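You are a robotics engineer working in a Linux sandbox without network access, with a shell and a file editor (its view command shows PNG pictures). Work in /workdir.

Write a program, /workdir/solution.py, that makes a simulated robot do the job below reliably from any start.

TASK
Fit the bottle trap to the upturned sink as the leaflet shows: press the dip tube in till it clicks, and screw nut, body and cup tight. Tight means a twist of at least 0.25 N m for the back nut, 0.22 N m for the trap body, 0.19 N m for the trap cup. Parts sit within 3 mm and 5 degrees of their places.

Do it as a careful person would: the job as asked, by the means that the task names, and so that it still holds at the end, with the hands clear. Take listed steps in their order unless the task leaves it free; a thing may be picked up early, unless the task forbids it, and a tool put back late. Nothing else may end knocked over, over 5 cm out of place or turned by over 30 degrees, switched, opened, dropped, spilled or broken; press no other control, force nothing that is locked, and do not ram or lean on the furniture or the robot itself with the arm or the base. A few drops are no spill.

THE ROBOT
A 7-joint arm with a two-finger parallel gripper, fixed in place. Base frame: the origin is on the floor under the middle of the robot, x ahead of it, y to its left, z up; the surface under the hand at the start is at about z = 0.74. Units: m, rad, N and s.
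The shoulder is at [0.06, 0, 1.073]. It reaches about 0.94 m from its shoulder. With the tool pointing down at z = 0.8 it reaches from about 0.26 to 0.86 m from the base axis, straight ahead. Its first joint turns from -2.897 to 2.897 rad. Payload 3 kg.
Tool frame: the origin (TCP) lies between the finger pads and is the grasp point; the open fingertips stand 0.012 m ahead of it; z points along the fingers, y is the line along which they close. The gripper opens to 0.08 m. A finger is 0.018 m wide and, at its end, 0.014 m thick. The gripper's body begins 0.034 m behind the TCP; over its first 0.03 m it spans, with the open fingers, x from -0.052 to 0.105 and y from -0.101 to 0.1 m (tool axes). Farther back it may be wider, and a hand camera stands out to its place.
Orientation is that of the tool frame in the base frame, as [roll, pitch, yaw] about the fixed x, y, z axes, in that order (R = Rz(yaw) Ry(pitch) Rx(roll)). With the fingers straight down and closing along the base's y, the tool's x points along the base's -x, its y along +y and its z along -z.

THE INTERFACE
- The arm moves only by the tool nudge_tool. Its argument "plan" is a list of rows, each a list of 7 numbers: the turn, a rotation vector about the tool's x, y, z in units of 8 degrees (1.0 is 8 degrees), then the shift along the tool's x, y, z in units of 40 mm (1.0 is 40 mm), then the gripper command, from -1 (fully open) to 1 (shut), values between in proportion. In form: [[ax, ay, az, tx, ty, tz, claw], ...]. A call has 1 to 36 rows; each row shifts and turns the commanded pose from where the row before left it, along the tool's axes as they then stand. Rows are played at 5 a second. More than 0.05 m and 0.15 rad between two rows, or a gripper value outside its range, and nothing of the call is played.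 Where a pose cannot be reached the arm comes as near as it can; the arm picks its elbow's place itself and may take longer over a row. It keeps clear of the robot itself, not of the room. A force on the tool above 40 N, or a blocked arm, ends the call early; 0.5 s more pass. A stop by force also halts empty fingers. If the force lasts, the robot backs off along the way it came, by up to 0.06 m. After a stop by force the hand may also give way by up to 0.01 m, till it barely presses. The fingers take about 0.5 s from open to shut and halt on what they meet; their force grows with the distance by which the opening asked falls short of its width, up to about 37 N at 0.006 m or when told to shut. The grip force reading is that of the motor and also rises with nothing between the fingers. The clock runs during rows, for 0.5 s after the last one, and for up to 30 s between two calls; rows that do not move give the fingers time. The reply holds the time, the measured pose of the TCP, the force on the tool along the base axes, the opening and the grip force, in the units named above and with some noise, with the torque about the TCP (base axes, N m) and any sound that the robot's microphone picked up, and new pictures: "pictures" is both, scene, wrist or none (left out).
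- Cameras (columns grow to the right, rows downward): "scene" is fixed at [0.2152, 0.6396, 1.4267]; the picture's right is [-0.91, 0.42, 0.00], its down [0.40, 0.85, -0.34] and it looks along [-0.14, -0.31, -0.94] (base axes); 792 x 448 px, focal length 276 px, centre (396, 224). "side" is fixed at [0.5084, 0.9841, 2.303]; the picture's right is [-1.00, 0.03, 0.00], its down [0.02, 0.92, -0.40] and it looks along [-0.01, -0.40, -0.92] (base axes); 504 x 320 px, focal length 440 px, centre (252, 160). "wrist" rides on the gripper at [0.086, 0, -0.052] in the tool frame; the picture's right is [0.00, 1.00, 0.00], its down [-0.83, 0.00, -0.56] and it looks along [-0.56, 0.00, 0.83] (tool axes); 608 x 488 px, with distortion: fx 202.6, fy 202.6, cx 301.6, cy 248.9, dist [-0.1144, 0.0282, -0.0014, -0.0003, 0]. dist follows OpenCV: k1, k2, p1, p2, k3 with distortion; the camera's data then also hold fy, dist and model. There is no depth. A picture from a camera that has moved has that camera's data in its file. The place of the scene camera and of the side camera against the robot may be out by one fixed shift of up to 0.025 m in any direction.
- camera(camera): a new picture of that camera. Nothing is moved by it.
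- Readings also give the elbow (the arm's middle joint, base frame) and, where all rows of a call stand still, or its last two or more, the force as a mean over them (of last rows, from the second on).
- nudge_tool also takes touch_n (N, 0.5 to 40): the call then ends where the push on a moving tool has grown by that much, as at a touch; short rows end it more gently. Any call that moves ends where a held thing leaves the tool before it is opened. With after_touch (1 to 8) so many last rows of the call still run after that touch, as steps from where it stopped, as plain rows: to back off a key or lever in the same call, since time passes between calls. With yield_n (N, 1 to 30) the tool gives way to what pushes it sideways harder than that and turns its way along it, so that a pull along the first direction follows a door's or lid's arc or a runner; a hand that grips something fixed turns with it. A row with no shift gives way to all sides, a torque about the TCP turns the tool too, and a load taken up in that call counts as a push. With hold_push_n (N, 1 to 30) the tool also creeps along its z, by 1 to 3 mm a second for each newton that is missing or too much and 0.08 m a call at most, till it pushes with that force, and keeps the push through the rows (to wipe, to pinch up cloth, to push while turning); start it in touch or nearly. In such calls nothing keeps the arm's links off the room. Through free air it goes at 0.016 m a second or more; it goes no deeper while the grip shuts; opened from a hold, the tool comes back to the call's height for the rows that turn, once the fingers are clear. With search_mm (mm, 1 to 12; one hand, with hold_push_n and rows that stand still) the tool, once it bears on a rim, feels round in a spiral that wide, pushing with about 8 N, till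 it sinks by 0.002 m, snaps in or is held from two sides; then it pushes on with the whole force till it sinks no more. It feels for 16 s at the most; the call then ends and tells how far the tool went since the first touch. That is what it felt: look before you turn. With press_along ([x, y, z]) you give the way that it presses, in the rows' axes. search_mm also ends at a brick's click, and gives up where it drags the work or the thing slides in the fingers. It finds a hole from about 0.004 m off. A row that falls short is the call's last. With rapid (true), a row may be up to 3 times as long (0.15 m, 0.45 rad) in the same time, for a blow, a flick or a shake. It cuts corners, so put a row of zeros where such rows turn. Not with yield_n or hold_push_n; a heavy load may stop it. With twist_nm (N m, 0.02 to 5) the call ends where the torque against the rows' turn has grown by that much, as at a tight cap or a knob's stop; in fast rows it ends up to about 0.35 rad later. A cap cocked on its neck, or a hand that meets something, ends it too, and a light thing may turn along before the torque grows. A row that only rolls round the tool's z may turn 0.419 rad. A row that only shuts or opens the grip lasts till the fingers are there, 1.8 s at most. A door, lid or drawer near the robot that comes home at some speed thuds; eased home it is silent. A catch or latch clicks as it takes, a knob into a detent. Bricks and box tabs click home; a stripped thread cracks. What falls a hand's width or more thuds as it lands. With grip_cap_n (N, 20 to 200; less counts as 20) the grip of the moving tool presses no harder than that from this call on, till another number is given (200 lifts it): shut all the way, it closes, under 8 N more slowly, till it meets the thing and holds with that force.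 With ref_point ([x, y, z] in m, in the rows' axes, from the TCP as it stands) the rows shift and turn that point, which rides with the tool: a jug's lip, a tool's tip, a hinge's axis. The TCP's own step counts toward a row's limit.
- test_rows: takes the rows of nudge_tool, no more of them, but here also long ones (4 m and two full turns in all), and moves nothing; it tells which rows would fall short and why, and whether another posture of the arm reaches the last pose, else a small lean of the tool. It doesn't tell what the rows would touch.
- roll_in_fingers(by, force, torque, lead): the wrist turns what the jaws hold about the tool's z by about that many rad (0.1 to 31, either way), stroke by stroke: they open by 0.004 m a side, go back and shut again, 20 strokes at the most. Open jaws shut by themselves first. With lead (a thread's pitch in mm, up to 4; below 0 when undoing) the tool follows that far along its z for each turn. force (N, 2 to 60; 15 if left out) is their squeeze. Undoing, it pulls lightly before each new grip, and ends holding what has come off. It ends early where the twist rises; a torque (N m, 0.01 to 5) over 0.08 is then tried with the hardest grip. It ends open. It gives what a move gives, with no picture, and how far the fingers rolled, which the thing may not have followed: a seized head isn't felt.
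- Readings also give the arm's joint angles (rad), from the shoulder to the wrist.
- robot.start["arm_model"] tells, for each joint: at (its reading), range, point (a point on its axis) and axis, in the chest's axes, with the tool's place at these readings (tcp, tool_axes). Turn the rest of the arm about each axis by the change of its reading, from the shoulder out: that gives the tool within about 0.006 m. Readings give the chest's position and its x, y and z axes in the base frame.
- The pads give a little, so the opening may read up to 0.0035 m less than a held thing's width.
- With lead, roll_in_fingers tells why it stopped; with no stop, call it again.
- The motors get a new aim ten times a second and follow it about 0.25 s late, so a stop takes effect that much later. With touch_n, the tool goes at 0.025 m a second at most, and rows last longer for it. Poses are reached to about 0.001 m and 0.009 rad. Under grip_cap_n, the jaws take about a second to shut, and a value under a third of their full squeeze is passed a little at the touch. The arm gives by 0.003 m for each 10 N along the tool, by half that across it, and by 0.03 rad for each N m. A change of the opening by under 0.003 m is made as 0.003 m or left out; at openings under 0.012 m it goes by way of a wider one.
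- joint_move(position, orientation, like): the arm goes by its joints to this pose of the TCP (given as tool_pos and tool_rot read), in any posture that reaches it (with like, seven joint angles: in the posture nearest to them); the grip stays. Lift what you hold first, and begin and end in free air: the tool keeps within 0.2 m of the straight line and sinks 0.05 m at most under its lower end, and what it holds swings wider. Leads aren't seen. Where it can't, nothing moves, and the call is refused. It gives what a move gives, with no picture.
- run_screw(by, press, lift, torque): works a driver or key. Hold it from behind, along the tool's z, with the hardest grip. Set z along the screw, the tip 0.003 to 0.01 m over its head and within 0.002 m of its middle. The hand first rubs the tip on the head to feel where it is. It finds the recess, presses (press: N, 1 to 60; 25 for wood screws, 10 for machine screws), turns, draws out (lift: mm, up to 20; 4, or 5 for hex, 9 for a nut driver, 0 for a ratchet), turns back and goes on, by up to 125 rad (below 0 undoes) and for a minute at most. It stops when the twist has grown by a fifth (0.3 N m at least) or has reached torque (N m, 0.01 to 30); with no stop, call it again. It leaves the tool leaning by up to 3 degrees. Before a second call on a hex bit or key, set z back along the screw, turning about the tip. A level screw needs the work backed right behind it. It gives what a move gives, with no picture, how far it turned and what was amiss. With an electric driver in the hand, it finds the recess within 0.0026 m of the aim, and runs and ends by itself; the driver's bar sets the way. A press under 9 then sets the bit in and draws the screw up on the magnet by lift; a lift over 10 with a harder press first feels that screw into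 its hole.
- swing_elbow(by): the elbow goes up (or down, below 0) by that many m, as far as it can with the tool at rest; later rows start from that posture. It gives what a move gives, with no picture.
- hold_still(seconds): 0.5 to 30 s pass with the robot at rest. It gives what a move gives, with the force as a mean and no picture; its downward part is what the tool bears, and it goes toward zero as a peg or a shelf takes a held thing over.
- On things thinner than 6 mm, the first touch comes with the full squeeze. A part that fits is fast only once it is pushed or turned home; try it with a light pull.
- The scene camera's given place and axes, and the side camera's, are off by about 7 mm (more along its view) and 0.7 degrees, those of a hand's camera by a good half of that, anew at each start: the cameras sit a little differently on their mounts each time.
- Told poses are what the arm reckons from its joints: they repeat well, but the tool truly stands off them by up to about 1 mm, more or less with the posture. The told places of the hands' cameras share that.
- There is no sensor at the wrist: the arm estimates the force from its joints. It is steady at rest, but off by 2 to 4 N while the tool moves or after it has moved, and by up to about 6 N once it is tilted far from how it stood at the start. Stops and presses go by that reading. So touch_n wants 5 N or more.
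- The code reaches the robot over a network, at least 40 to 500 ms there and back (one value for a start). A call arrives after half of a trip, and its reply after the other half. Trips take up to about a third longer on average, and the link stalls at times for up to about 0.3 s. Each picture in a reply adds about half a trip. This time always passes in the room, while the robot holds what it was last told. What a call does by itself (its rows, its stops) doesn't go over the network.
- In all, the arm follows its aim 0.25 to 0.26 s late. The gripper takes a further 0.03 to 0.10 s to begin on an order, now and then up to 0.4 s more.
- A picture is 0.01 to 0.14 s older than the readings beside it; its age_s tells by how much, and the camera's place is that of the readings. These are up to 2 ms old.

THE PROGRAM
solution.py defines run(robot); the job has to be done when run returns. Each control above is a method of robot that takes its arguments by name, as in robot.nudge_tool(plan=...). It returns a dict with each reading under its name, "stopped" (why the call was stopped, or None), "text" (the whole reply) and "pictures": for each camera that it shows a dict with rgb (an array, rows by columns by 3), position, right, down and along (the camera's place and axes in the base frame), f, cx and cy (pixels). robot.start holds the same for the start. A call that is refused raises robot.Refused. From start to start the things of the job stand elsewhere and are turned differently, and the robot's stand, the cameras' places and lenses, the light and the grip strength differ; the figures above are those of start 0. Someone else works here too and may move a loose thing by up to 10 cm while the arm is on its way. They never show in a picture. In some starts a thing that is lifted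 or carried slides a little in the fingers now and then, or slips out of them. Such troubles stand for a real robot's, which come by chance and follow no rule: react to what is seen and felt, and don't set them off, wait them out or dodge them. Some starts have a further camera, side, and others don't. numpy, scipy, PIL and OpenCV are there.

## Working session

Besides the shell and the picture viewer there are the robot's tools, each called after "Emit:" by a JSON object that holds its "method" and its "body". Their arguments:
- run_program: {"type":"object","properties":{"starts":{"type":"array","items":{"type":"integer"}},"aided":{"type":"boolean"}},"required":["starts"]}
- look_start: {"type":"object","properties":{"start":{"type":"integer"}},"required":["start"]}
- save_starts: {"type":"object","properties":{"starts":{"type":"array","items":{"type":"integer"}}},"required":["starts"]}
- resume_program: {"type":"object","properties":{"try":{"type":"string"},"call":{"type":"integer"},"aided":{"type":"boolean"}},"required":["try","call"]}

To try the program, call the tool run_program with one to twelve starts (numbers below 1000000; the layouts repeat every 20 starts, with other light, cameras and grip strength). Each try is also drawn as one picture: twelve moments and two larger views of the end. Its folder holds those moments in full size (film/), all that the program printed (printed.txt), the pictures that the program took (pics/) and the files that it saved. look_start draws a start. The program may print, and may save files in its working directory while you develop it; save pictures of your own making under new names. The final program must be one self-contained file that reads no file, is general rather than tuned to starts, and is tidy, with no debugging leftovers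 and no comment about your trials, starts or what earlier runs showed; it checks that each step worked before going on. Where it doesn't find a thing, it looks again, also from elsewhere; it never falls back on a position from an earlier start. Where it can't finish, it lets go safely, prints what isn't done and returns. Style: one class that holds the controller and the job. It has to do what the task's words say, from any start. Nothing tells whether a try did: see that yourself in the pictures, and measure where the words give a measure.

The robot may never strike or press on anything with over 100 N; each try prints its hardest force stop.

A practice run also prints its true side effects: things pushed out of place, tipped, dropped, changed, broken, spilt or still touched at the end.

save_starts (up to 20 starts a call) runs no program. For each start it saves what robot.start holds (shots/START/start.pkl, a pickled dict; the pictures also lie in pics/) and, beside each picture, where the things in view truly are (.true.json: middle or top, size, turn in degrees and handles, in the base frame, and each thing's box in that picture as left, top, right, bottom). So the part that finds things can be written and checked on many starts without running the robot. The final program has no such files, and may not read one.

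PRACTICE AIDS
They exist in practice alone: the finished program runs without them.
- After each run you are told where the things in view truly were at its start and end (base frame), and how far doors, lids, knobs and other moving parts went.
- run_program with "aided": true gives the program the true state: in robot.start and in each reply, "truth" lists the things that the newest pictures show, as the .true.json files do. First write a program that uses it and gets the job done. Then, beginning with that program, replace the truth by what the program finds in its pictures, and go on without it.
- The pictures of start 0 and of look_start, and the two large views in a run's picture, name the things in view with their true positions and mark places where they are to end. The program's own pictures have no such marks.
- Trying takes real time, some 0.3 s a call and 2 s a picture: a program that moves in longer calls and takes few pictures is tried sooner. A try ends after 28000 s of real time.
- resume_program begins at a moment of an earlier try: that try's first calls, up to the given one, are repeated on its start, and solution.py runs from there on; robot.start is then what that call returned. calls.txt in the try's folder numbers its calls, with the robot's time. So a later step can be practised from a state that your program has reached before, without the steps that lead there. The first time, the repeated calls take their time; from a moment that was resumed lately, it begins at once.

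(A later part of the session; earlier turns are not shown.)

```bash
cd /workdir; cat src/50_arm.py src/60_looking.py
```

```text
    # ------------------------------------------------------------------ arm and hand

    def chain(self, postures):
        """The tool's places and axes, and the joints' points and axes, for rows of joint angles."""
        R, t = np.tile(np.eye(3), (len(postures), 1, 1)), np.zeros((len(postures), 3))
        points, ways = [], []
        for point, axis, change in zip(self.joint_points, self.joint_axes, (postures - self.joint_zero).T):
            points.append(R @ point + t)
            ways.append(R @ axis)
            R = R @ turn(change[:, None] * axis)
            t = points[-1] - R @ point
        return R @ self.tool_zero[:3, 3] + t, R @ self.tool_zero[:3, :3], np.stack(points, 1), np.stack(ways, 1)

    def solve(self, T, postures):
        """Draws rows of joint angles toward a tool pose; returns those that get there."""
        for count in range(44):
            p, R, points, ways = self.chain(postures)
            error = np.hstack([T[:3, 3] - p, 0.3 * turn_of(T[:3, :3] @ R.transpose(0, 2, 1))])
            if np.abs(error).max() < 1e-4:
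                break
            J = np.concatenate([np.cross(ways, p[:, None] - points), 0.3 * ways], 2)
            relax = postures * [0, 0, -0.3, 0, -0.1, 0, 0] * (count < 14)
            rest = error - (relax[:, None] @ J)[:, 0]
            step = relax + (J @ np.linalg.solve(J.transpose(0, 2, 1) @ J + 4e-4 * np.eye(6), rest[..., None]))[..., 0]
            step /= np.maximum(np.abs(step).max(1, keepdims=True) / 0.4, 1)
            postures = np.clip(postures + step, np.maximum(self.joint_low + 0.1, [-9, -9, -9, 0.62, -9, -9, -9]),
                               self.joint_high - 0.1)
        return postures[np.linalg.norm(error, axis=1) < 0.5 * MM]

    def strain(self, postures):
        """Small for postures that are far from the joints' ends and have the elbow up."""
        share = (2 * postures - self.joint_low - self.joint_high) / (self.joint_high - self.joint_low)
        return (share ** 6).sum(-1) + 0.3 * postures[..., 2] ** 2 + 0.05 * postures[..., 4] ** 2

    def within_reach(self, T):
        wrist = place(T, -0.21 * Z)
        return np.linalg.norm(wrist - self.joint_points[1]) < 0.81 and np.linalg.norm(T[:2, 3]) > 0.28

    def posture(self, T, *onward):
        """The easiest joint angles for a tool pose that keep the arm off things, also at poses to follow; or None."""
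        if not all(map(self.within_reach, (T, *onward))):
            return None
        facing = bearing(T[:3, 3] - self.joint_points[0])
        postures = self.solve(T, np.array([(facing, 0.5, 0, 1.9, fifth, 0.7, seventh)
                                           for fifth in (-1.2, 0, 1.2) for seventh in (-2.8, -0.8, 1.2)]))
        for q in postures[np.argsort(self.strain(postures))]:
            along = np.concatenate([q[None]] + [self.solve(other, q[None]) for other in onward])
            if len(along) > len(onward) and self.arm_room(along) > 5 * MM:
                return q
        return None

    def effort(self, T, *onward):
        """A cost for the arm's posture at a tool pose; infinite if there is none."""
        q = self.posture(T, *onward)
        return np.inf if q is None else self.strain(q) + max(4 - self.arm_room(q[None]) / 0.02, 0)

    def arm_room(self, postures):
        """The least gap between the wrist or forearm and the things."""
        _, R, points, ways = self.chain(postures)
        balls = [(points[:, 6] + R @ (x, 0, z), radius) for x, z, radius in WRIST_BALLS]
        balls += [(points[:, 5] + ways[:, 5] * aside - ways[:, 4] * back, radius)
                  for aside, back, radius in FOREARM_BALLS]
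        centres, radii = zip(*balls)
        return (self.gap(np.array(centres), self.others(self.held), 0.1).T - radii).min()

    def room(self, T, opening, ignore=(), load=None):
        """The least gap (up to 40 mm) between the things and the hand at a tool pose, with a part in it if given."""
        points, need = hand_skin(opening)
        names = self.others(self.held, *ignore)
        gap = (self.gap(place(T, points), names, 0.045) - need).min()
        if load is not None:
            gap = min(gap, self.gap(place(T @ load, self.shapes[self.held].skin[::5]), names, 0.045).min())
        return min(gap, 0.04)

    def call(self, control, aim, **arguments):
        """Works a control that is to end at a commanded pose; returns whether a stop that was asked for ended it."""
        self.reading = getattr(self.robot, control)(**arguments)
        self.sounds += str(self.reading.get('heard') or '')
        stop = self.reading['stopped'] or ''
        if 'measured one' in stop:
            aim = self.tool
        elif stop or 'hold_push_n' in arguments:
            way = unit((aim - self.aim)[:3, 3]) if stop else aim[:3, 2]
            aim = shifted(aim, way * (way @ (self.tool - aim)[:3, 3]))
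        miss = np.linalg.inv(aim) @ self.tool
        astray = np.linalg.norm(miss[:3, 3]) > 4 * MM or np.linalg.norm(turn_of(miss[:3, :3])) > 0.06
        self.aim = self.tool if astray else aim
        if stop and 'asked' not in stop:
            at_work = 'hold_push_n' in arguments or 'grip_cap_n' in arguments
            self.knocks += ('limit' in stop or 'blocked' in stop) and not at_work
            raise RuntimeError(stop)
        return bool(stop)

    def play(self, steps, **options):
        """Plays (turn, shift) steps in the tool's axes; returns whether a stop that was asked for ended them.

        The arm takes shifts in tenths of a millimetre, so what is rounded off one row goes into the next.
        """
        claw = float(np.clip(1 - self.opening / 0.04, -1, 1))
        for first in range(0, len(steps), 36):
            aim, exact, plan = self.aim, self.aim, []
            for spin, shift in steps[first:first + 36]:
                exact = exact @ pose(shift, turn(spin))
                shift = np.round(local(aim, exact[:3, 3]), 4)
                aim = aim @ pose(shift, turn(spin))
                plan.append([*(spin / (8 * DEG)).tolist(), *(shift / (40 * MM)).tolist(), claw])
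            if self.call('nudge_tool', aim, plan=plan, **options):
                return True
        return False

    def move(self, goal, pace=20 * MM, **options):
        """Moves the tool straight to a pose, by `pace` a row."""
        spin, shift = turn_of(self.aim[:3, :3].T @ goal[:3, :3]), local(self.aim, goal[:3, 3])
        count = int(max(np.linalg.norm(shift) / pace, np.linalg.norm(spin) / 0.14)) + 1
        return self.play([(spin / count, shift / count @ turn(spin * k / count)) for k in range(count)], **options)

    def rise(self, height, pace=20 * MM, **options):
        return self.move(shifted(self.aim, Z * height), pace, **options)

    def withdraw(self, distance=APPROACH):
        self.move(self.aim @ pose(-distance * Z), 8 * MM)

    def roll(self, angle, pace, lead_in=0, **options):
        count = int(abs(angle) / pace) + 1
        return self.play([STILL] * lead_in + [(Z * angle / count, np.zeros(3))] * count, **options)

    def push(self, *forces):
        """Presses along the tool with each force in turn; a push is also best taken off in this way."""
        for force in forces:
            self.play([STILL] * 7, hold_push_n=force)

    def grip(self, opening):
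        self.opening = min(opening, 0.08)
        self.play([STILL])

    def squeeze(self):
        """Shuts the fingers on soft rubber: gently at first, since it may kick against its support, then fully."""
        self.opening = 0
        with suppress(RuntimeError):
            self.play([STILL], grip_cap_n=20)
        self.play([STILL], grip_cap_n=200)

    def ladder(self, T, q, height):
        """Tool poses with their joint angles, a short step apart, from a pose up to a height or as near as can be."""
        for share, inward in product((1, 0.6, 0.3), (0, 0.25, 0.6)):
            lift = max(height - T[2, 3], 0) * share
            rungs, count = [(T, q)], int(np.ceil(lift / 0.1 - 0.01))
            for _ in range(count):
                above = shifted(rungs[-1][0], lift / count * (Z - inward * heading(bearing(T[:3, 3]))))
                found = self.solve(above, rungs[-1][1][None])
                if not len(found):
                    break
                rungs.append((above, found[0]))
            else:
                return rungs
        return [(T, q)]

    def is_free(self, start, end, hand_room, arm_room):
        """Whether hand and arm keep the given room while the joints go straight from one posture to another."""
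        postures = np.linspace(start, end, int(np.abs(end - start).max() / 0.05) + 3)
        places, turns, _, _ = self.chain(postures)
        return self.arm_room(postures) > arm_room and all(
            self.room(pose(p, R), self.opening, load=self.load) > hand_room for p, R in zip(places, turns))

    def route(self, goal, posture, first, last):
        """The stations (pose, joint angles) of a way up to one height, over to another and down; None if not free."""
        stations = self.ladder(self.tool, self.joints, first)[-1:] + self.ladder(goal, posture, last)[::-1]
        leaving, arriving = (min(self.room(T, self.opening, load=self.load) - 3 * MM, 8 * MM)
                             for T in (self.tool, goal))
        lift, qs = (stations[0][0] - self.tool)[:3, 3], [q for _, q in stations]
        free = (self.is_free(qs[0], qs[1], 0.022, 0.01)
                and all(self.is_free(start, end, arriving, 0) for start, end in zip(qs[1:], qs[2:]))
                and all(self.room(shifted(self.tool, lift * share), self.opening, load=self.load) > leaving
                        for share in np.linspace(0, 1, int(lift[2] / 0.02) + 2)))
        return stations if free else None

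    def lowest_route(self, goal, posture):
        """The lowest free route, or None. With a part in the hand it climbs on the way rather than at the start."""
        for last in np.arange(min(self.tool[2, 3], goal[2, 3]), 1.25, 0.03):
            level = self.route(goal, posture, last, last)
            if level:
                climbs = (self.route(goal, posture, first, max(last, goal[2, 3] + 0.02) + 0.015)
                          for first in np.arange(self.tool[2, 3], last - 0.04, 0.03) if self.held)
                return next(filter(None, climbs), level)
        return None

    def cross(self, goal, *onward):
        """Goes up, over and down to a tool pose; returns whether there was a way."""
        posture = self.posture(goal, *onward)
        if posture is None:
            raise RuntimeError('a pose is out of reach')
        for lifts_left in (2, 1, 0):
            stations = self.lowest_route(goal, posture)
            if stations is None:
                return False
            top, expected = stations[0]
            if top[2, 3] < self.tool[2, 3] + 2 * MM:
                break
            self.move(top, 30 * MM)
            if not lifts_left or np.abs(self.joints - expected).max() < 0.25:
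                break
        for T, q in stations[1:]:
            self.swing(T, q)
        return True

    def travel(self, goal, *onward):
        """Goes through free air to a tool pose, by way of a high and easy one if need be."""
        facing = bearing(self.tool[:3, 3])
        high = pose(0.45 * heading(facing) + 1.17 * Z, self.downward(facing))
        if not (self.cross(goal, *onward) or self.cross(high) and self.cross(goal, *onward)):
            raise RuntimeError('there is no free way')

    def swing(self, goal, posture, halvings=4):
        """Goes straight by the joints to a pose and posture.

        Where that bends the tool's way much, the arm would seek a way of its own, so it is taken in halves.
        """
        places, turns, _, _ = self.chain(np.linspace(self.joints, posture, 9))
        chord = np.linspace(places[0], places[-1], 9)
        if np.linalg.norm(places - chord, axis=1).max() < 0.12 and places[:, 2].min() > chord[:, 2].min() - 0.025:
            with suppress(self.robot.Refused):
                self.call('joint_move', goal, position=goal[:3, 3].tolist(), like=posture.tolist(),
                          orientation=Rotation.from_matrix(goal[:3, :3]).as_euler('xyz').tolist())
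                return
        if halvings and np.abs(posture - self.joints).max() > 0.2:
            self.swing(pose(places[4], turns[4]), (self.joints + posture) / 2, halvings - 1)
            self.swing(goal, posture, halvings - 1)
        else:
            self.move(goal, 30 * MM)

    # ------------------------------------------------------------------ looking

    def picture(self):
        self.play([STILL], pictures='wrist')
        return self.develop(self.reading['pictures']['wrist'])

    @staticmethod
    def downward(facing, lean=0.0):
        """The tool pointing down with its camera looking along a bearing, leaning that way."""
        return turn(heading(facing - np.pi / 2) * lean) @ axes(-Z, -heading(facing))

    def look_from(self, target, choices):
        """A picture from the first (side, lean, distance, angle off the camera's axis) that the arm can take."""
        for side, lean, distance, off in choices:
            R = self.downward(bearing(target) + side, lean)
            sight = R @ self.mount[:3, :3] @ [0, -np.sin(off), np.cos(off)]
            T = pose(target - sight * distance - R @ self.mount[:3, 3], R)
            if self.room(T, self.opening, load=self.load) > 0.02 and self.posture(T) is not None:
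                self.travel(T)
                return [self.picture()]
        return []

    def look_at(self, target, distance, sides=(0.7, -0.7), lean=0.1):
        """Pictures of a place from several sides."""
        views = []
        for side in sides if self.joints[6] < 0 else sides[::-1]:
            views += self.look_from(target, [(side * share, lean + more, distance + back, 0.17)
                                             for back in (0, 0.04, 0.1, 0.18) for share in (1, 0.6, 0.3)
                                             for more in (0, 0.2, 0.4)])
        return views

    def survey(self):
        """Finds the sink, calibrates the wrist camera on it, and finds the boards, the leaflet and the parts."""
        facing = bearing(self.tool[:3, 3])
        for side in (0, -0.6, -1.2, 0.6, -1.8, 1.2):
            self.travel(pose(0.45 * heading(facing + side) + 1.2 * Z, self.downward(facing + side)))
            score, T = self.spot_sink(self.picture())
            if score > 0.45:
                break
        else:
            raise RuntimeError('the sink is not to be seen')
        self.things['sink'] = T
        facing, reach = bearing(T[:3, 3]), np.linalg.norm(T[:2, 3])
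        views = []
        for side, further in ((0.55, 0.08), (-0.55, 0.08), (0, -0.03)):
            self.travel(pose((reach + further) * heading(facing + side) + 1.13 * Z, self.downward(facing + side)))
            views.append(self.picture())
        self.things['sink'] = self.fit('sink', T, views, SLIDING, spreads=(8, 6, 4, 3, 2))
        self.spot_furniture(views)
        self.spot_table(views)

        views = views[-1:]
        for choice in ((0.3, 0.4, 0.12, -0.1), (1.5, 0.1, 0.2, 0.3), (2.9, -0.2, 0.25, 0.2), (0, 0, 0.13, 0.1),
                       (-1.5, 0.1, 0.12, 0), (-1.9, -0.3, 0.14, 0.5)):
            views += self.look_from(self.things['sink'][:3, 3] + 134 * MM * Z, [choice])
        self.things['sink'] = self.fit('sink', self.things['sink'], views, SLIDING,
                                       spreads=(8, 6, 4, 3, 2, 1.5, 1, 1), calibrate=True)
        self.spot_parts()

    def spot_parts(self):
        """Forgets where the loose parts were and looks over both boards for them."""
        views = {board: self.look_at(self.things[board][:3, 3] + 0.03 * heading(bearing(self.axis())), 0.3, lean=0)
                 for board in BOARDS[::-1]}
        self.things = {name: T for name, T in self.things.items() if name not in PARTS or name in self.stacked}
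        self.chamfers = [None, None]
        for board, names in (('peg board', ('body', 'cup', 'tube')), ('ring board', RINGS[::-1])):
            self.things[board] = self.fit(board, self.things[board], views[board], SWIVELLING, (), (6, 4, 3, 2, 1, 1))
            for name in names:
                if name not in self.stacked:
                    merit, T = self.seek(name, views[board], self.things[board][:3, 3], 0.24)
                    if merit > SURE[name]:
                        self.things[name] = T

    def centre(self, name):
        return place(self.things[name], self.shapes[name].centre)

    def note_pose(self, name, T, last):
        """Records a loose part's pose, at rest on its support; of the tube's two ends, the same stays its bottom."""
        shape, way = self.shapes[name], T[:3, 2]
        level = unit(way * Z if abs(way[2]) > 0.5 else way * (X + Y))
        leeway = 2 + 2 * (name == 'tube')
        if level @ way > np.cos(1.3 * leeway * DEG) and (name != 'body' or way[2] > 0.5):
            R = axes(level, T[:3, 0])
            T = pose(place(T, shape.centre) - R @ shape.centre, R)
        sunk = -self.gap(place(T, shape.skin), set(BOARDS) & set(self.things), 5 * MM).min()
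        T = shifted(T, Z * np.clip(sunk / MM, 1 - leeway, leeway - 1) * MM * (sunk > -leeway * MM))
        if name == 'tube':
            if last is not None and last[:3, 2] @ T[:3, 2] < 0:
                T = T @ TUBE_FLIP
            if last is None or np.linalg.norm(T[:3, 3] - last[:3, 3]) > 0.04:
                self.chamfers = [None, None]
        self.things[name] = T

    def look_closely(self, name, spot):
        """Looks for a loose part near a spot, and at its neighbours; returns its merit and pose."""
        views = self.look_at(spot, 0.2)
        merit, T = self.match(name, views, spot, 24 * MM)
        if merit < SURE[name]:
            return merit, T
        if np.linalg.norm(place(T, self.shapes[name].centre) - spot) > 0.03:
            views += self.look_at(place(T, self.shapes[name].centre), 0.2, (0.2,))
        T = self.fit(name, T, views, [3 * MM] * 3 + [0.1] * 3, self.others(name, *BOARDS), (1.5, 1, 1))
        for other in set(PARTS) & set(self.others(name, *self.stacked)):
            if np.linalg.norm(self.centre(other) - spot) < 0.15:
                self.recheck(other, views)
        return self.merit(name, T, views), T

    def recheck(self, name, views):
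        """Follows a neighbour that may have been shifted."""
        T = self.fit(name, self.things[name], views, [3 * MM] * 3 + [0.1] * 3, self.others(name, *BOARDS), (2, 1.5, 1))
        merit = self.merit(name, T, views)
        if merit < SURE[name]:
            old, spot = self.things[name], self.centre(name)
            del self.things[name]
            merit, T = self.seek(name, views, spot, 0.14)
            self.things[name] = old
        if merit > SURE[name]:
            self.note_pose(name, T, self.things[name])

    def sightings(self, name, regions, distance, sides):
        """Close looks at the places in some regions where a part seems to be."""
        for region in regions:
            views = self.look_at(region * (X + Y) + BOARD * Z, distance, sides, lean=0)
            for merit, T in self.candidates(name, views, region, 0.8 * distance)[:3]:
                if merit > 0.7 * SURE[name]:
                    yield self.look_closely(name, place(T, self.shapes[name].centre))

    def locate(self, name):
        """Finds a loose part: where it last was, then around there, then all over the table from two heights.

        A clear sighting ends the search; a faint one counts only where a whole round brings no better.
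        """
        regions = [self.things[board][:3, 3] for board in BOARDS][::1 if name in RINGS else -1] + [self.axis()]
        best, last = (0, None), self.things.get(name)
        if last is not None:
            regions.insert(0, self.centre(name))
            best = self.look_closely(name, regions[0])
            del self.things[name]
        for distance, sides in ((0.3, (0.7, -0.7)), (0.42, (1.5, 0, -1.5))):
            for sighting in self.sightings(name, regions, distance, sides) if best[0] < CLEAR[name] else ():
                best = max(best, sighting, key=lambda item: item[0])
                if best[0] > CLEAR[name]:
                    break
            if best[0] > SURE[name]:
                self.note_pose(name, best[1], last)
                return
        raise LookupError(f'the {name} is not to be found')

    def shift_sink(self, T):
        change = T[:3, 3] - self.things['sink'][:3, 3]
        for name in ['sink'] + self.stacked:
            self.things[name] = shifted(self.things[name], change)

    def track_sink(self, views):
        """Follows the sink and what is on it; returns whether it is about where it was."""
        old, hiders = self.things['sink'], self.others('sink', 'leaflet', *BOARDS)
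        T = self.fit('sink', old, views, SLIDING, hiders, (4, 3, 2, 1, 1))
        if self.score('sink', T, views, hiders, 0.2) < SURE['sink']:
            return False
        self.shift_sink(T)
        return True

    def locate_sink(self):
        """Finds the sink again from high up, after it has been moved."""
        for sides in ((0.6, -0.6), (1.4, 0, -1.4)):
            views = self.look_at(self.things['sink'][:3, 3] + 0.1 * Z, 0.38, sides, lean=0)
            self.shift_sink(self.sweep('sink', views, [self.things['sink']], level_grid(0.14, 4 * MM))[0])
            if self.track_sink(views):
                if 'body' in self.done:
                    spun = [self.things['body'] @ pose(R=turn(Z * yaw * DEG)) for yaw in range(0, 360, 8)]
                    self.things['body'] = self.sweep('body', views, spun, np.zeros((1, 3)))[0]
                return
        raise RuntimeError('the sink is not to be seen')

    def apparent_shift(self, shape, T, other):
        """How far apart two poses of a shape in the tool frame look to the camera, its own spin aside."""
        skin = self.shapes[shape].skin[::7]
        points = place(T, skin)
        change = place(pose(other[:3, 3], axes(other[:3, 2], T[:3, 0])), skin) - points
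        return np.linalg.norm(np.cross(change, unit(points - self.mount[:3, 3])), axis=1).max()

    def check_load(self, view, strict=True):
        """Measures how the held part sits between the fingers; if strict, it must be seen there as well as felt."""
        name = shape = self.held
        across, along = MM, 0.1 * MM
        if view.opening < self.opening + 2 * MM:
            raise RuntimeError(f'the {name} has left the hand')
        if name == 'gasket':
            shape, across, along = 'held gasket', 0.2 * MM, 1.5 * MM
            self.shapes[shape] = squashed(self.shapes[name], max(view.opening / self.span, 0.2))
        views = [SimpleNamespace(**{**vars(view), 'tool': np.eye(4)})]
        steady = self.fit(shape, self.load, views, (across, 0.1 * MM, along, 0.003, 0.001, 0.02))
        if np.linalg.norm((steady - self.load)[:3, 3]) > 1.5 * MM + 0.02 * self.shapes[shape].centre[2]:
            steady = self.fit(shape, self.load, views, (0.2 * MM, 0.1 * MM, 0.6 * MM, 0.003, 0.001, 0.02))
        shifts, slid = level_grid(14 * MM, MM)[:, [0, 2, 1]], []
        for angles, leeway, doubt in (([0], 0.001, 0.04), (np.arange(-60, 61, 4), 0.1, 0.08)):
            guesses = self.sweep(shape, views, [pose(R=turn(Y * angle * DEG)) @ self.load for angle in angles], shifts)
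            slid += [(doubt, self.fit(shape, T, views, (5 * MM, 0.2 * MM, 5 * MM, leeway / 5, leeway, 0.05)))
                     for T in [self.load] + guesses[:3]]
        pad = level_grid(12 * MM, 2 * MM)[:, [0, 2, 1]] * [0.75, 1, 1] + view.opening / 2 * Y
        choices = [(self.score(shape, steady, views, showing=0.4), steady)]
        for doubt, T in slid:
            score = self.score(shape, T, views, showing=0.4)
            if self.apparent_shift(shape, steady, T) < 1.6 * MM + 0.03 * self.shapes[shape].centre[2]:
                choices.append((score, steady))
            elif score - doubt > 0.45 and self.shapes[shape].distance(local(T, pad)).min() < 2.5 * MM:
                choices.append((score - doubt, T))
        score, self.load = max(choices, key=lambda item: item[0])
        self.things[name] = view.tool @ self.load
        if strict and score * min(self.colour_share(name, self.load, views) / 0.3, 1) < 0.7 * SURE[name]:
            raise RuntimeError(f'the {name} is not seen in the hand')
```

```bash
cd /workdir; cat src/70_handling.py
```

```text
    # ------------------------------------------------------------------ picking and putting down

    @staticmethod
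    def grasp(yaw, slant, height):
        """A tool pose in a part's frame: closing along `yaw`, slanted from the part's axis, at a height on it."""
        return pose(height * Z, turn(heading(yaw) * slant) @ axes(-Z, heading(yaw + np.pi / 2)))

    def grasps(self, name, T, kind):
        """Grasps of a kind on a part at pose T, as (cost, grasp, width, skew), the cheapest first.

        'fitting' and 'righting' grasps take the part by its top end, 'across' by its side, 'upturned' by its bottom.
        A skewed grasp turns the part about the vertical as the fingers close.
        """
        width, _, lows = GRIPS[name]
        level = bearing(np.cross(Z, T[2, :3]))
        yaws = np.arange(6) * np.pi / 3 if name == 'nut' and kind != 'upturned' else level + np.arange(90) * 4 * DEG
        if kind in SIDE_SLANTS:
            spots = ACROSS.get(name, [(self.shapes[name].centre[2] / MM, width)])
            choices = [(0.25 * i + abs(angle - SIDE_SLANTS[kind][0]) / 40 + abs(skew) / 12, slant, height, across, skew)
                       for i, (height, across) in enumerate(spots) for angle in SIDE_SLANTS[kind]
                       for slant in (angle, -angle) for skew in (SKEWS if name == 'tube' else (0,))]
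        else:
            slants = FITTING_SLANTS.get(name, RING_SLANTS) if kind == 'fitting' else RIGHTING_SLANTS
            choices = [(i + min(abs(abs(slant) - abs(slants[0])) / 12, 2.5), slant,
                        low + 12 * np.cos(slant * DEG) + 9 * abs(np.sin(slant * DEG)), width, 0)
                       for i, low in enumerate(lows) for slant in slants]
        found = []
        for cost, slant, height, width, skew in choices:
            backs = (0,) if abs(slant) < 32 else SETBACKS.get(name, (0, 1.5))
            for yaw in yaws:
                G = self.grasp(yaw, slant * DEG, height * MM) @ pose(SEAL_WALL * Y * (name == 'seal'))
                rise = T[2, :3] @ G[:3, :3]
                if rise[2] < -np.cos(52 * DEG) and self.within_reach(self.swivelled(T, G, skew * DEG) @ G):
                    askew = 3 * abs(rise[1]) * (len(backs) > 1)
                    found += [(cost + 0.012 * back ** 2 + askew, G @ pose(-back * MM * Z), width * MM, skew * DEG)
                              for back in backs]
        return sorted(found, key=lambda item: item[0])

    @staticmethod
    def swivelled(T, G, angle):
        """A part's pose T, turned about the vertical through a grasp on it."""
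        R, pivot = turn(Z * angle), place(T, G[2, 3] * Z)
        return pose(pivot - R @ pivot, R) @ T

    def crowding(self, name, T, width, opening):
        """A cost for how close the hand comes to things on its way into a grasp; infinite if it would touch."""
        cost = 0
        for back, gape in ((0, opening), (0, width), (12 * MM, opening), (24 * MM, opening), (APPROACH, opening)):
            points, need = hand_skin(round(gape, 4))
            names = self.others(self.held, name if gape == width else None)
            gaps = self.gap(place(T, points - back * Z), names, 0.012) - need
            if gaps.min() < -0.4 * MM:
                return np.inf
            cost += (np.maximum(1 - gaps / (6 * MM), 0) ** 2).sum() / 12
        return cost

    def retrial(self, T):
        """A cost for a tool pose that is like ones tried before."""
        return sum(np.linalg.norm((T - old)[:3, 3]) < 15 * MM and np.trace(T[:3, :3].T @ old[:3, :3]) > 2.9
                   for old in self.tried) * 1.5

    def plan_grasp(self, name, kind):
        """The best grasp of a kind on a part where it is, or None."""
        T, best, least = self.things[name], None, np.inf
        for cost, G, width, skew in self.grasps(name, T, kind):
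            if cost > least - 0.15:
                break
            turned = self.swivelled(T, G, skew)
            tool, span = turned @ G, width / np.cos(skew) + 18 * MM * abs(np.tan(skew))
            cost += self.retrial(tool) + (0 if kind == 'fitting' else self.rest_turn(name, G)[1] / (8 * MM))
            if cost > least - 0.15:
                continue
            crowding, opening = min((self.crowding(name, tool, width, opening), opening)
                                    for opening in np.minimum([span + 16 * MM, span + 9 * MM], 0.08))
            if cost + crowding > least - 0.15 or crowding == np.inf:
                continue
            if skew and self.gap(place(turned, self.shapes[name].skin), self.others(name), 0).min() < -2.5 * MM:
                continue
            total = cost + crowding + self.effort(tool @ pose(-APPROACH * Z), tool)
            if total < least:
                best, least = SimpleNamespace(cost=total, grasp=G, width=width, opening=opening, skew=skew), total
        return best

    def pick(self, name, plan):
        """Takes a part by a planned grasp, lifts it clear and sees that it is in the hand."""
        G = plan.grasp
        self.tried.append(self.swivelled(self.things[name], G, plan.skew) @ G)
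        self.span = plan.width
        self.grip(plan.opening)
        self.travel(self.tried[-1] @ pose(-APPROACH * Z), self.tried[-1])
        views, hiders = [self.picture()], self.others(name, *BOARDS)
        T = self.fit(name, self.things[name], views, (1.5 * MM, 1.5 * MM, 0.1 * MM, 0.002, 0.002, 0.005), hiders)
        if (self.merit(name, T, views, 0.15) < 0.8 * SURE[name]
                or np.linalg.norm((T - self.things[name])[:3, 3]) > 5 * MM):
            raise RuntimeError(f'the {name} is not where it was')
        self.things[name], T = T, self.swivelled(T, G, plan.skew)
        goal = T @ G
        if self.move(goal @ pose(-4 * MM * Z), 3 * MM, touch_n=8) or self.move(goal, MM, touch_n=8):
            if local(self.tool, goal[:3, 3])[2] > 2 * MM:
                self.withdraw()
                raise RuntimeError(f'the fingers met something beside the {name}')
            self.withdraw(0.8 * MM)
        if name == 'gasket':
            self.squeeze()
        else:
            self.grip(GRIPS[name][1] * MM)
        least = (0.25 if name == 'gasket' else 1) * plan.width - 5 * MM
        if not least < self.reading['opening'] < plan.width + 3 * MM + 0.01 * abs(plan.skew):
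            self.grip(plan.opening)
            self.withdraw()
            raise RuntimeError(f'the fingers missed the {name}')
        if name == 'gasket':
            spin = pose(R=turn(Z * (bearing(G[:3, 1]) - np.pi / 2)))
            T, G = T @ spin, spin.T @ G
        self.held, self.load = name, np.linalg.inv(G)
        self.load[[0, 2], 3] = (np.linalg.inv(self.tool) @ T)[[0, 2], 3]
        if not self.near_axis(name):
            self.rise(0.04, 8 * MM)
        elif self.rise(max(self.axis(HEIGHTS[name][0] + 20)[2] - T[2, 3], 0.02), MM, touch_n=6):
            self.release()
            self.withdraw()
            self.fast.add(name)
            raise RuntimeError(f'the {name} is fast on the sink')
        self.check_load(self.picture())
        self.draw_in()

    def draw_in(self):
        """Brings the held part in from the edge of the reach, low over the table and as far as the way is free."""
        step, goal, postures = -0.02 * heading(bearing(self.aim[:3, 3])), self.aim, self.joints[None]
        while np.linalg.norm(goal[:2, 3]) > 0.68:
            postures = self.solve(shifted(goal, step), postures)
            if (not len(postures) or self.arm_room(postures) < 0.02
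                    or self.room(shifted(goal, step), self.opening, load=self.load) < 0.015):
                break
            goal = shifted(goal, step)
        if goal is not self.aim:
            self.move(goal)

    def release(self):
        self.things[self.held] = self.tool @ self.load
        self.held = self.load = None
        self.grip(self.span + 11 * MM)

    def free_spots(self):
        """Places on the boards, the roomy and near ones first."""
        spots = np.concatenate([place(self.things[board], level_grid(75 * MM, 25 * MM) + (BOARD - TABLE) * Z)
                                for board in BOARDS])
        room = np.minimum(self.gap(spots + 0.02 * Z, self.others(self.held, *BOARDS), floor=-1), 0.11)
        cost = (-room + 0.4 * np.maximum(np.abs(np.linalg.norm(spots[:, :2], axis=1) - 0.58) - 0.08, 0)
                + 0.08 * np.linalg.norm(spots - self.tool[:3, 3], axis=1) - 0.3 * self.safety(spots))
        return spots[np.argsort(cost)]

    def rest_turn(self, name, G):
        """How a part in a grasp is turned to be put down, and how far over the board the hand must then let it go.

        It is stood up, or left to tip upright; where the hand would be in the way of that, it is laid on its side.
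        """
        slant = np.arccos(np.clip(-G[2, 2], -1, 1)) / DEG
        if name != 'tube' and slant > 145:
            least, most = 180, 180
        elif name in RINGS:
            least, most = max(slant - 60, 0), 98 if slant > 95 else 46
        else:
            least = 90 if name == 'tube' or slant > 72 else 0
            most = least + 20 * (name == 'cup')
        side = unit(np.cross(Z, X if name == 'body' else G[:3, 1]))
        side *= np.copysign(1, -side @ G[:3, 2])
        options = []
        for tilt in np.arange(least, most + 1, 4) * DEG:
            R = axes(np.cos(tilt) * Z + np.sin(tilt) * side, np.cos(tilt) * side - np.sin(tilt) * Z).T
            lowest = (place(G, PALM) @ R[2]).min() - (self.shapes[name].skin[::3] @ R[2]).min()
            options.append((R, max(4 * MM - lowest, 0)))
        return min(options, key=lambda item: item[1])

    def plan_rest(self):
        """The tool pose that sets the held part on a free spot, and how far over it the hand must let go."""
        name, unload, best, least = self.held, np.linalg.inv(self.load), None, np.inf
        R, drop = self.rest_turn(name, unload)
        long, hand = name in ('body', 'tube') and abs(R[2, 2]) < 0.1, R @ unload[:3, :3]
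        ahead = X if long else hand[:, 2] if abs(hand[2, 2]) < 0.95 else -hand[:, 0]
        for (rank, spot), yaw in product(enumerate(self.free_spots()[:70]), np.arange(-5, 7) * np.pi / 6):
            cost = 0.1 * rank + (0.8 if long else 0.1) * abs(yaw)
            if cost > least - 0.3:
                continue
            T = shifted(self.resting(name, turn(Z * (bearing(spot) + yaw - bearing(ahead))) @ R, spot), drop * Z)
            if self.gap(place(T, self.shapes[name].skin[::3]) + 6 * MM * Z, self.others(name), 0.01).min() < 5 * MM:
                continue
            tool = T @ unload
            cost += self.retrial(tool) + self.crowding(name, shifted(tool, 4 * MM * Z), self.span, self.span + 0.014)
            if cost < least - 0.3:
                cost += self.effort(shifted(tool, 0.03 * Z), tool, tool @ pose(-APPROACH * Z))
                best, least = (tool, cost) if cost < least else (best, least)
        if best is None:
            raise RuntimeError(f'there is no room to put the {name} down')
        return best, drop

    def put_down(self):
        """Sets the held part on a free spot and draws the hand back."""
        goal, drop = self.plan_rest()
        part = goal @ self.load
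        self.tried.append(goal)
        self.travel(shifted(goal, 0.03 * Z), goal, goal @ pose(-APPROACH * Z))
        self.check_load(self.picture(), strict=False)
        goal = part @ np.linalg.inv(self.load)
        self.move(shifted(goal, 0.025 * Z))
        if not self.move(shifted(goal, 5 * MM * Z), 3 * MM, touch_n=7) and not drop:
            self.rise(-9 * MM, MM, touch_n=6)
        self.rise(MM)
        self.tried.pop()
        name = self.held
        self.release()
        if drop:
            self.things[name] = self.resting(name, self.things[name][:3, :3], self.centre(name))
        self.withdraw()

    def strokes(self, name):
        """The shifts by which a part can be slid, the best first: toward room, safety and where it has not been."""
        skin, found = place(self.things[name], self.shapes[name].skin[::3]), []
        in_the_way = self.others(name) if skin[:, 2].min() < BOARD - 3 * MM else self.others(name, *BOARDS)
        for length, k in product((70, 35) if name in RINGS else (35,), range(24)):
            stroke = length * MM * heading(k * np.pi / 12)
            gaps = self.gap(np.linspace(skin + stroke / 4, skin + stroke, 4), in_the_way, 0.06, -1).clip(max=0.06)
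            if gaps.min() > -2.5 * MM:
                end = self.centre(name) + stroke
                novelty = np.linalg.norm(end - self.dead_ends, axis=1).clip(max=0.06).sum()
                found.append((gaps[-1].mean() + 0.5 * (self.safety(end) + novelty), stroke))
        return [stroke for _, stroke in sorted(found, key=lambda item: -item[0])]

    def plan_drag(self, name):
        """The opening and the pose at which the hand is let down on a part, and the stroke that it then makes.

        It works with the shut fingertips or, where the palm needs to be to one side, with one finger of the open hand.
        """
        heights = place(self.things[name], self.shapes[name].skin)[:, 2]
        for stroke in self.strokes(name)[:10]:
            best, least = None, np.inf
            for dip, lean, finger, k in product((14, 6), DRAG_LEANS, (0, -1, 1), range(24)):
                opening = 0.08 * abs(finger)
                tips = self.centre(name) + unit(stroke) * (3 + 5 * abs(finger) if name in RINGS else -6) * MM
                tips[2] = max(heights.min() + (1.5 + 9 * abs(np.sin(lean))) * MM, heights.max() - dip * MM)
                R = self.downward(bearing(tips) + k * np.pi / 12, lean) @ turn(X * finger * 4 * DEG)
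                low = pose(tips, R) @ pose(-12 * MM * Z - finger * 47 * MM * Y)
                cost = 4 * abs(lean) + abs(finger) - dip / 8 if self.within_reach(low) else np.inf
                for share in (0, 1, 0.5):
                    if cost < least:
                        cost += self.crowding(name, shifted(low, stroke * share), opening, opening) / 3
                if cost < least:
                    cost += self.retrial(low) + self.effort(low, shifted(low, stroke), shifted(low, 0.05 * Z))
                    best, least = ((opening, low, stroke), cost) if cost < least else (best, least)
            if best:
                return best
        raise RuntimeError(f'the {name} cannot be reached where it lies')

    def drag(self, name):
        """Draws a part that no grasp reaches into the open, with a fingertip in its bore or on its back."""
        self.dead_ends.append(self.centre(name))
        opening, low, stroke = self.plan_drag(name)
        self.tried.append(low)
        self.grip(opening)
        self.travel(shifted(low, 0.04 * Z), low, shifted(low, stroke))
        if self.move(low, MM, touch_n=5):
            self.move(shifted(self.aim, stroke), 2 * MM, hold_push_n=4, press_along=(-self.aim[2, :3]).tolist())
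        else:
            self.move(shifted(self.aim, stroke), 2 * MM, touch_n=12)
        self.things[name] = shifted(self.things[name], 0.7 * (self.tool - low)[:3, 3] * (X + Y))
        self.rise(0.05, 8 * MM)

    def chamfer(self, view):
        """Near 1 if the held tube's bottom end shows chamfered against the wood, near 0 if it shows square."""
        hand = SimpleNamespace(**{**vars(view), 'tool': np.linalg.inv(self.load)})
        corner = np.round(self.project(hand, 3 * MM * Z)).astype(int) - 48
        patch = cv2.getRectSubPix(view.warmth, (97, 97), tuple(corner + 48.0)).ravel()
        v, u = np.mgrid[-48:49, -48:49].reshape(2, -1) / 48

        def silhouette(cut, blur, change):
            rings = np.array([(r + change[2]) * heading(k * 5 * DEG) + z * Z
                              for r, z in ((12.6 - cut, 0), (12.6, 2), (12.6, 50)) for k in range(72)])
            fine = (self.project(hand, rings * MM) + change[:2] - corner + 0.5) * 8 - 0.5
            hull = cv2.convexHull(np.round(fine * 16).astype(np.int32))
            mask = cv2.fillConvexPoly(np.zeros((776, 776), np.uint8), hull, 255, shift=4) / 255.0
            return cv2.GaussianBlur(cv2.resize(mask, (97, 97), interpolation=cv2.INTER_AREA), (0, 0), blur).ravel()

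        def misfit(cut, blur):
            change = np.zeros(3)
            for _ in range(5):
                shape = silhouette(cut, blur, change)
                slopes = [silhouette(cut, blur, change + step) - silhouette(cut, blur, change - step)
                          for step in np.eye(3) / 2]
                rows = np.column_stack([shape, *slopes, np.ones_like(u), u, v, shape * u, shape * v])[rim]
                weights = np.linalg.lstsq(rows, patch[rim], rcond=None)[0]
                change += np.clip(weights[1:4] / weights[0], -1.5, 1.5)
            return patch[rim] - rows @ weights

        rim = np.abs(silhouette(0.5, 4, np.zeros(3)) - 0.5) < 0.44
        square, chamfered = min(([misfit(0, blur), misfit(1, blur)] for blur in (0.7, 1.0, 1.4, 2.0, 2.8)), key=np.var)
        return square @ (square - chamfered) / np.sum((square - chamfered) ** 2)

    def measure_chamfer(self):
        """Holds the tube's bottom end over bare wood, well within the table, and measures its chamfer."""
        end, eye = self.load[:3, 3], self.mount[:3, 3]
        level = axes(eye - end, self.load[:3, 2]).T
        spots = self.bare_wood[self.gap(self.bare_wood, self.others('tube'), 0.06, -1) > 0.05]
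        cost = 0.15 * np.linalg.norm(spots - self.tool[:3, 3], axis=1) - self.safety(spots)
        for spot in spots[np.argsort(cost)][:400:10]:
            poses = [pose(spot + 0.1 * Z - R @ end, R) for R in turn(Z * np.arange(12)[:, None] * np.pi / 6) @ level]
            cost, T = min(((np.linalg.norm(turn_of(T[:3, :3].T @ self.tool[:3, :3])) + self.effort(T), T) for T in poses
                           if self.room(T, self.opening, load=self.load) > 0.025),
                          key=lambda item: item[0], default=(np.inf, None))
            if cost < np.inf:
                self.travel(T)
                view = self.picture()
                self.check_load(view)
                return self.chamfer(view)
        raise RuntimeError('there is no bare wood to see the tube against')

    def flip_tube(self):
        """Takes the tube's other end for its bottom."""
        self.things['tube'] = self.things['tube'] @ TUBE_FLIP
        self.chamfers.reverse()
        if self.held:
            self.load = self.load @ TUBE_FLIP

    def tube_is_right(self):
        """Whether the held tube's free end is the chamfered one; in doubt, the two ends are compared."""
        if self.chamfers[0] is None:
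            self.chamfers[0] = self.measure_chamfer()
        return self.chamfers[0] > (0.85 if self.chamfers[1] is None else self.chamfers[1])

    def fetch(self, name):
        """Ends with a part in the hand as it is to be fitted, standing it up or turning it round on the way."""
        for _ in range(5):
            if not (self.near_axis(name) and self.seen_on_stack(name)):
                self.locate(name)
            plan = self.plan_grasp(name, 'fitting')
            if name == 'tube' and self.chamfers == [None, None]:
                self.flip_tube()
                other = self.plan_grasp(name, 'fitting')
                if other and (not plan or other.cost < plan.cost):
                    plan = other
                else:
                    self.flip_tube()
            if plan:
                self.pick(name, plan)
                if name != 'tube' or self.tube_is_right():
                    return
                self.flip_tube()
            else:
                kinds = ('across',) if name == 'tube' else ('righting', 'across', 'upturned')
                plan = next(filter(None, (self.plan_grasp(name, kind) for kind in kinds)), None)
                if not plan:
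                    self.drag(name)
                    continue
                self.pick(name, plan)
            self.put_down()
        raise RuntimeError(f'the {name} does not come to lie well')
```

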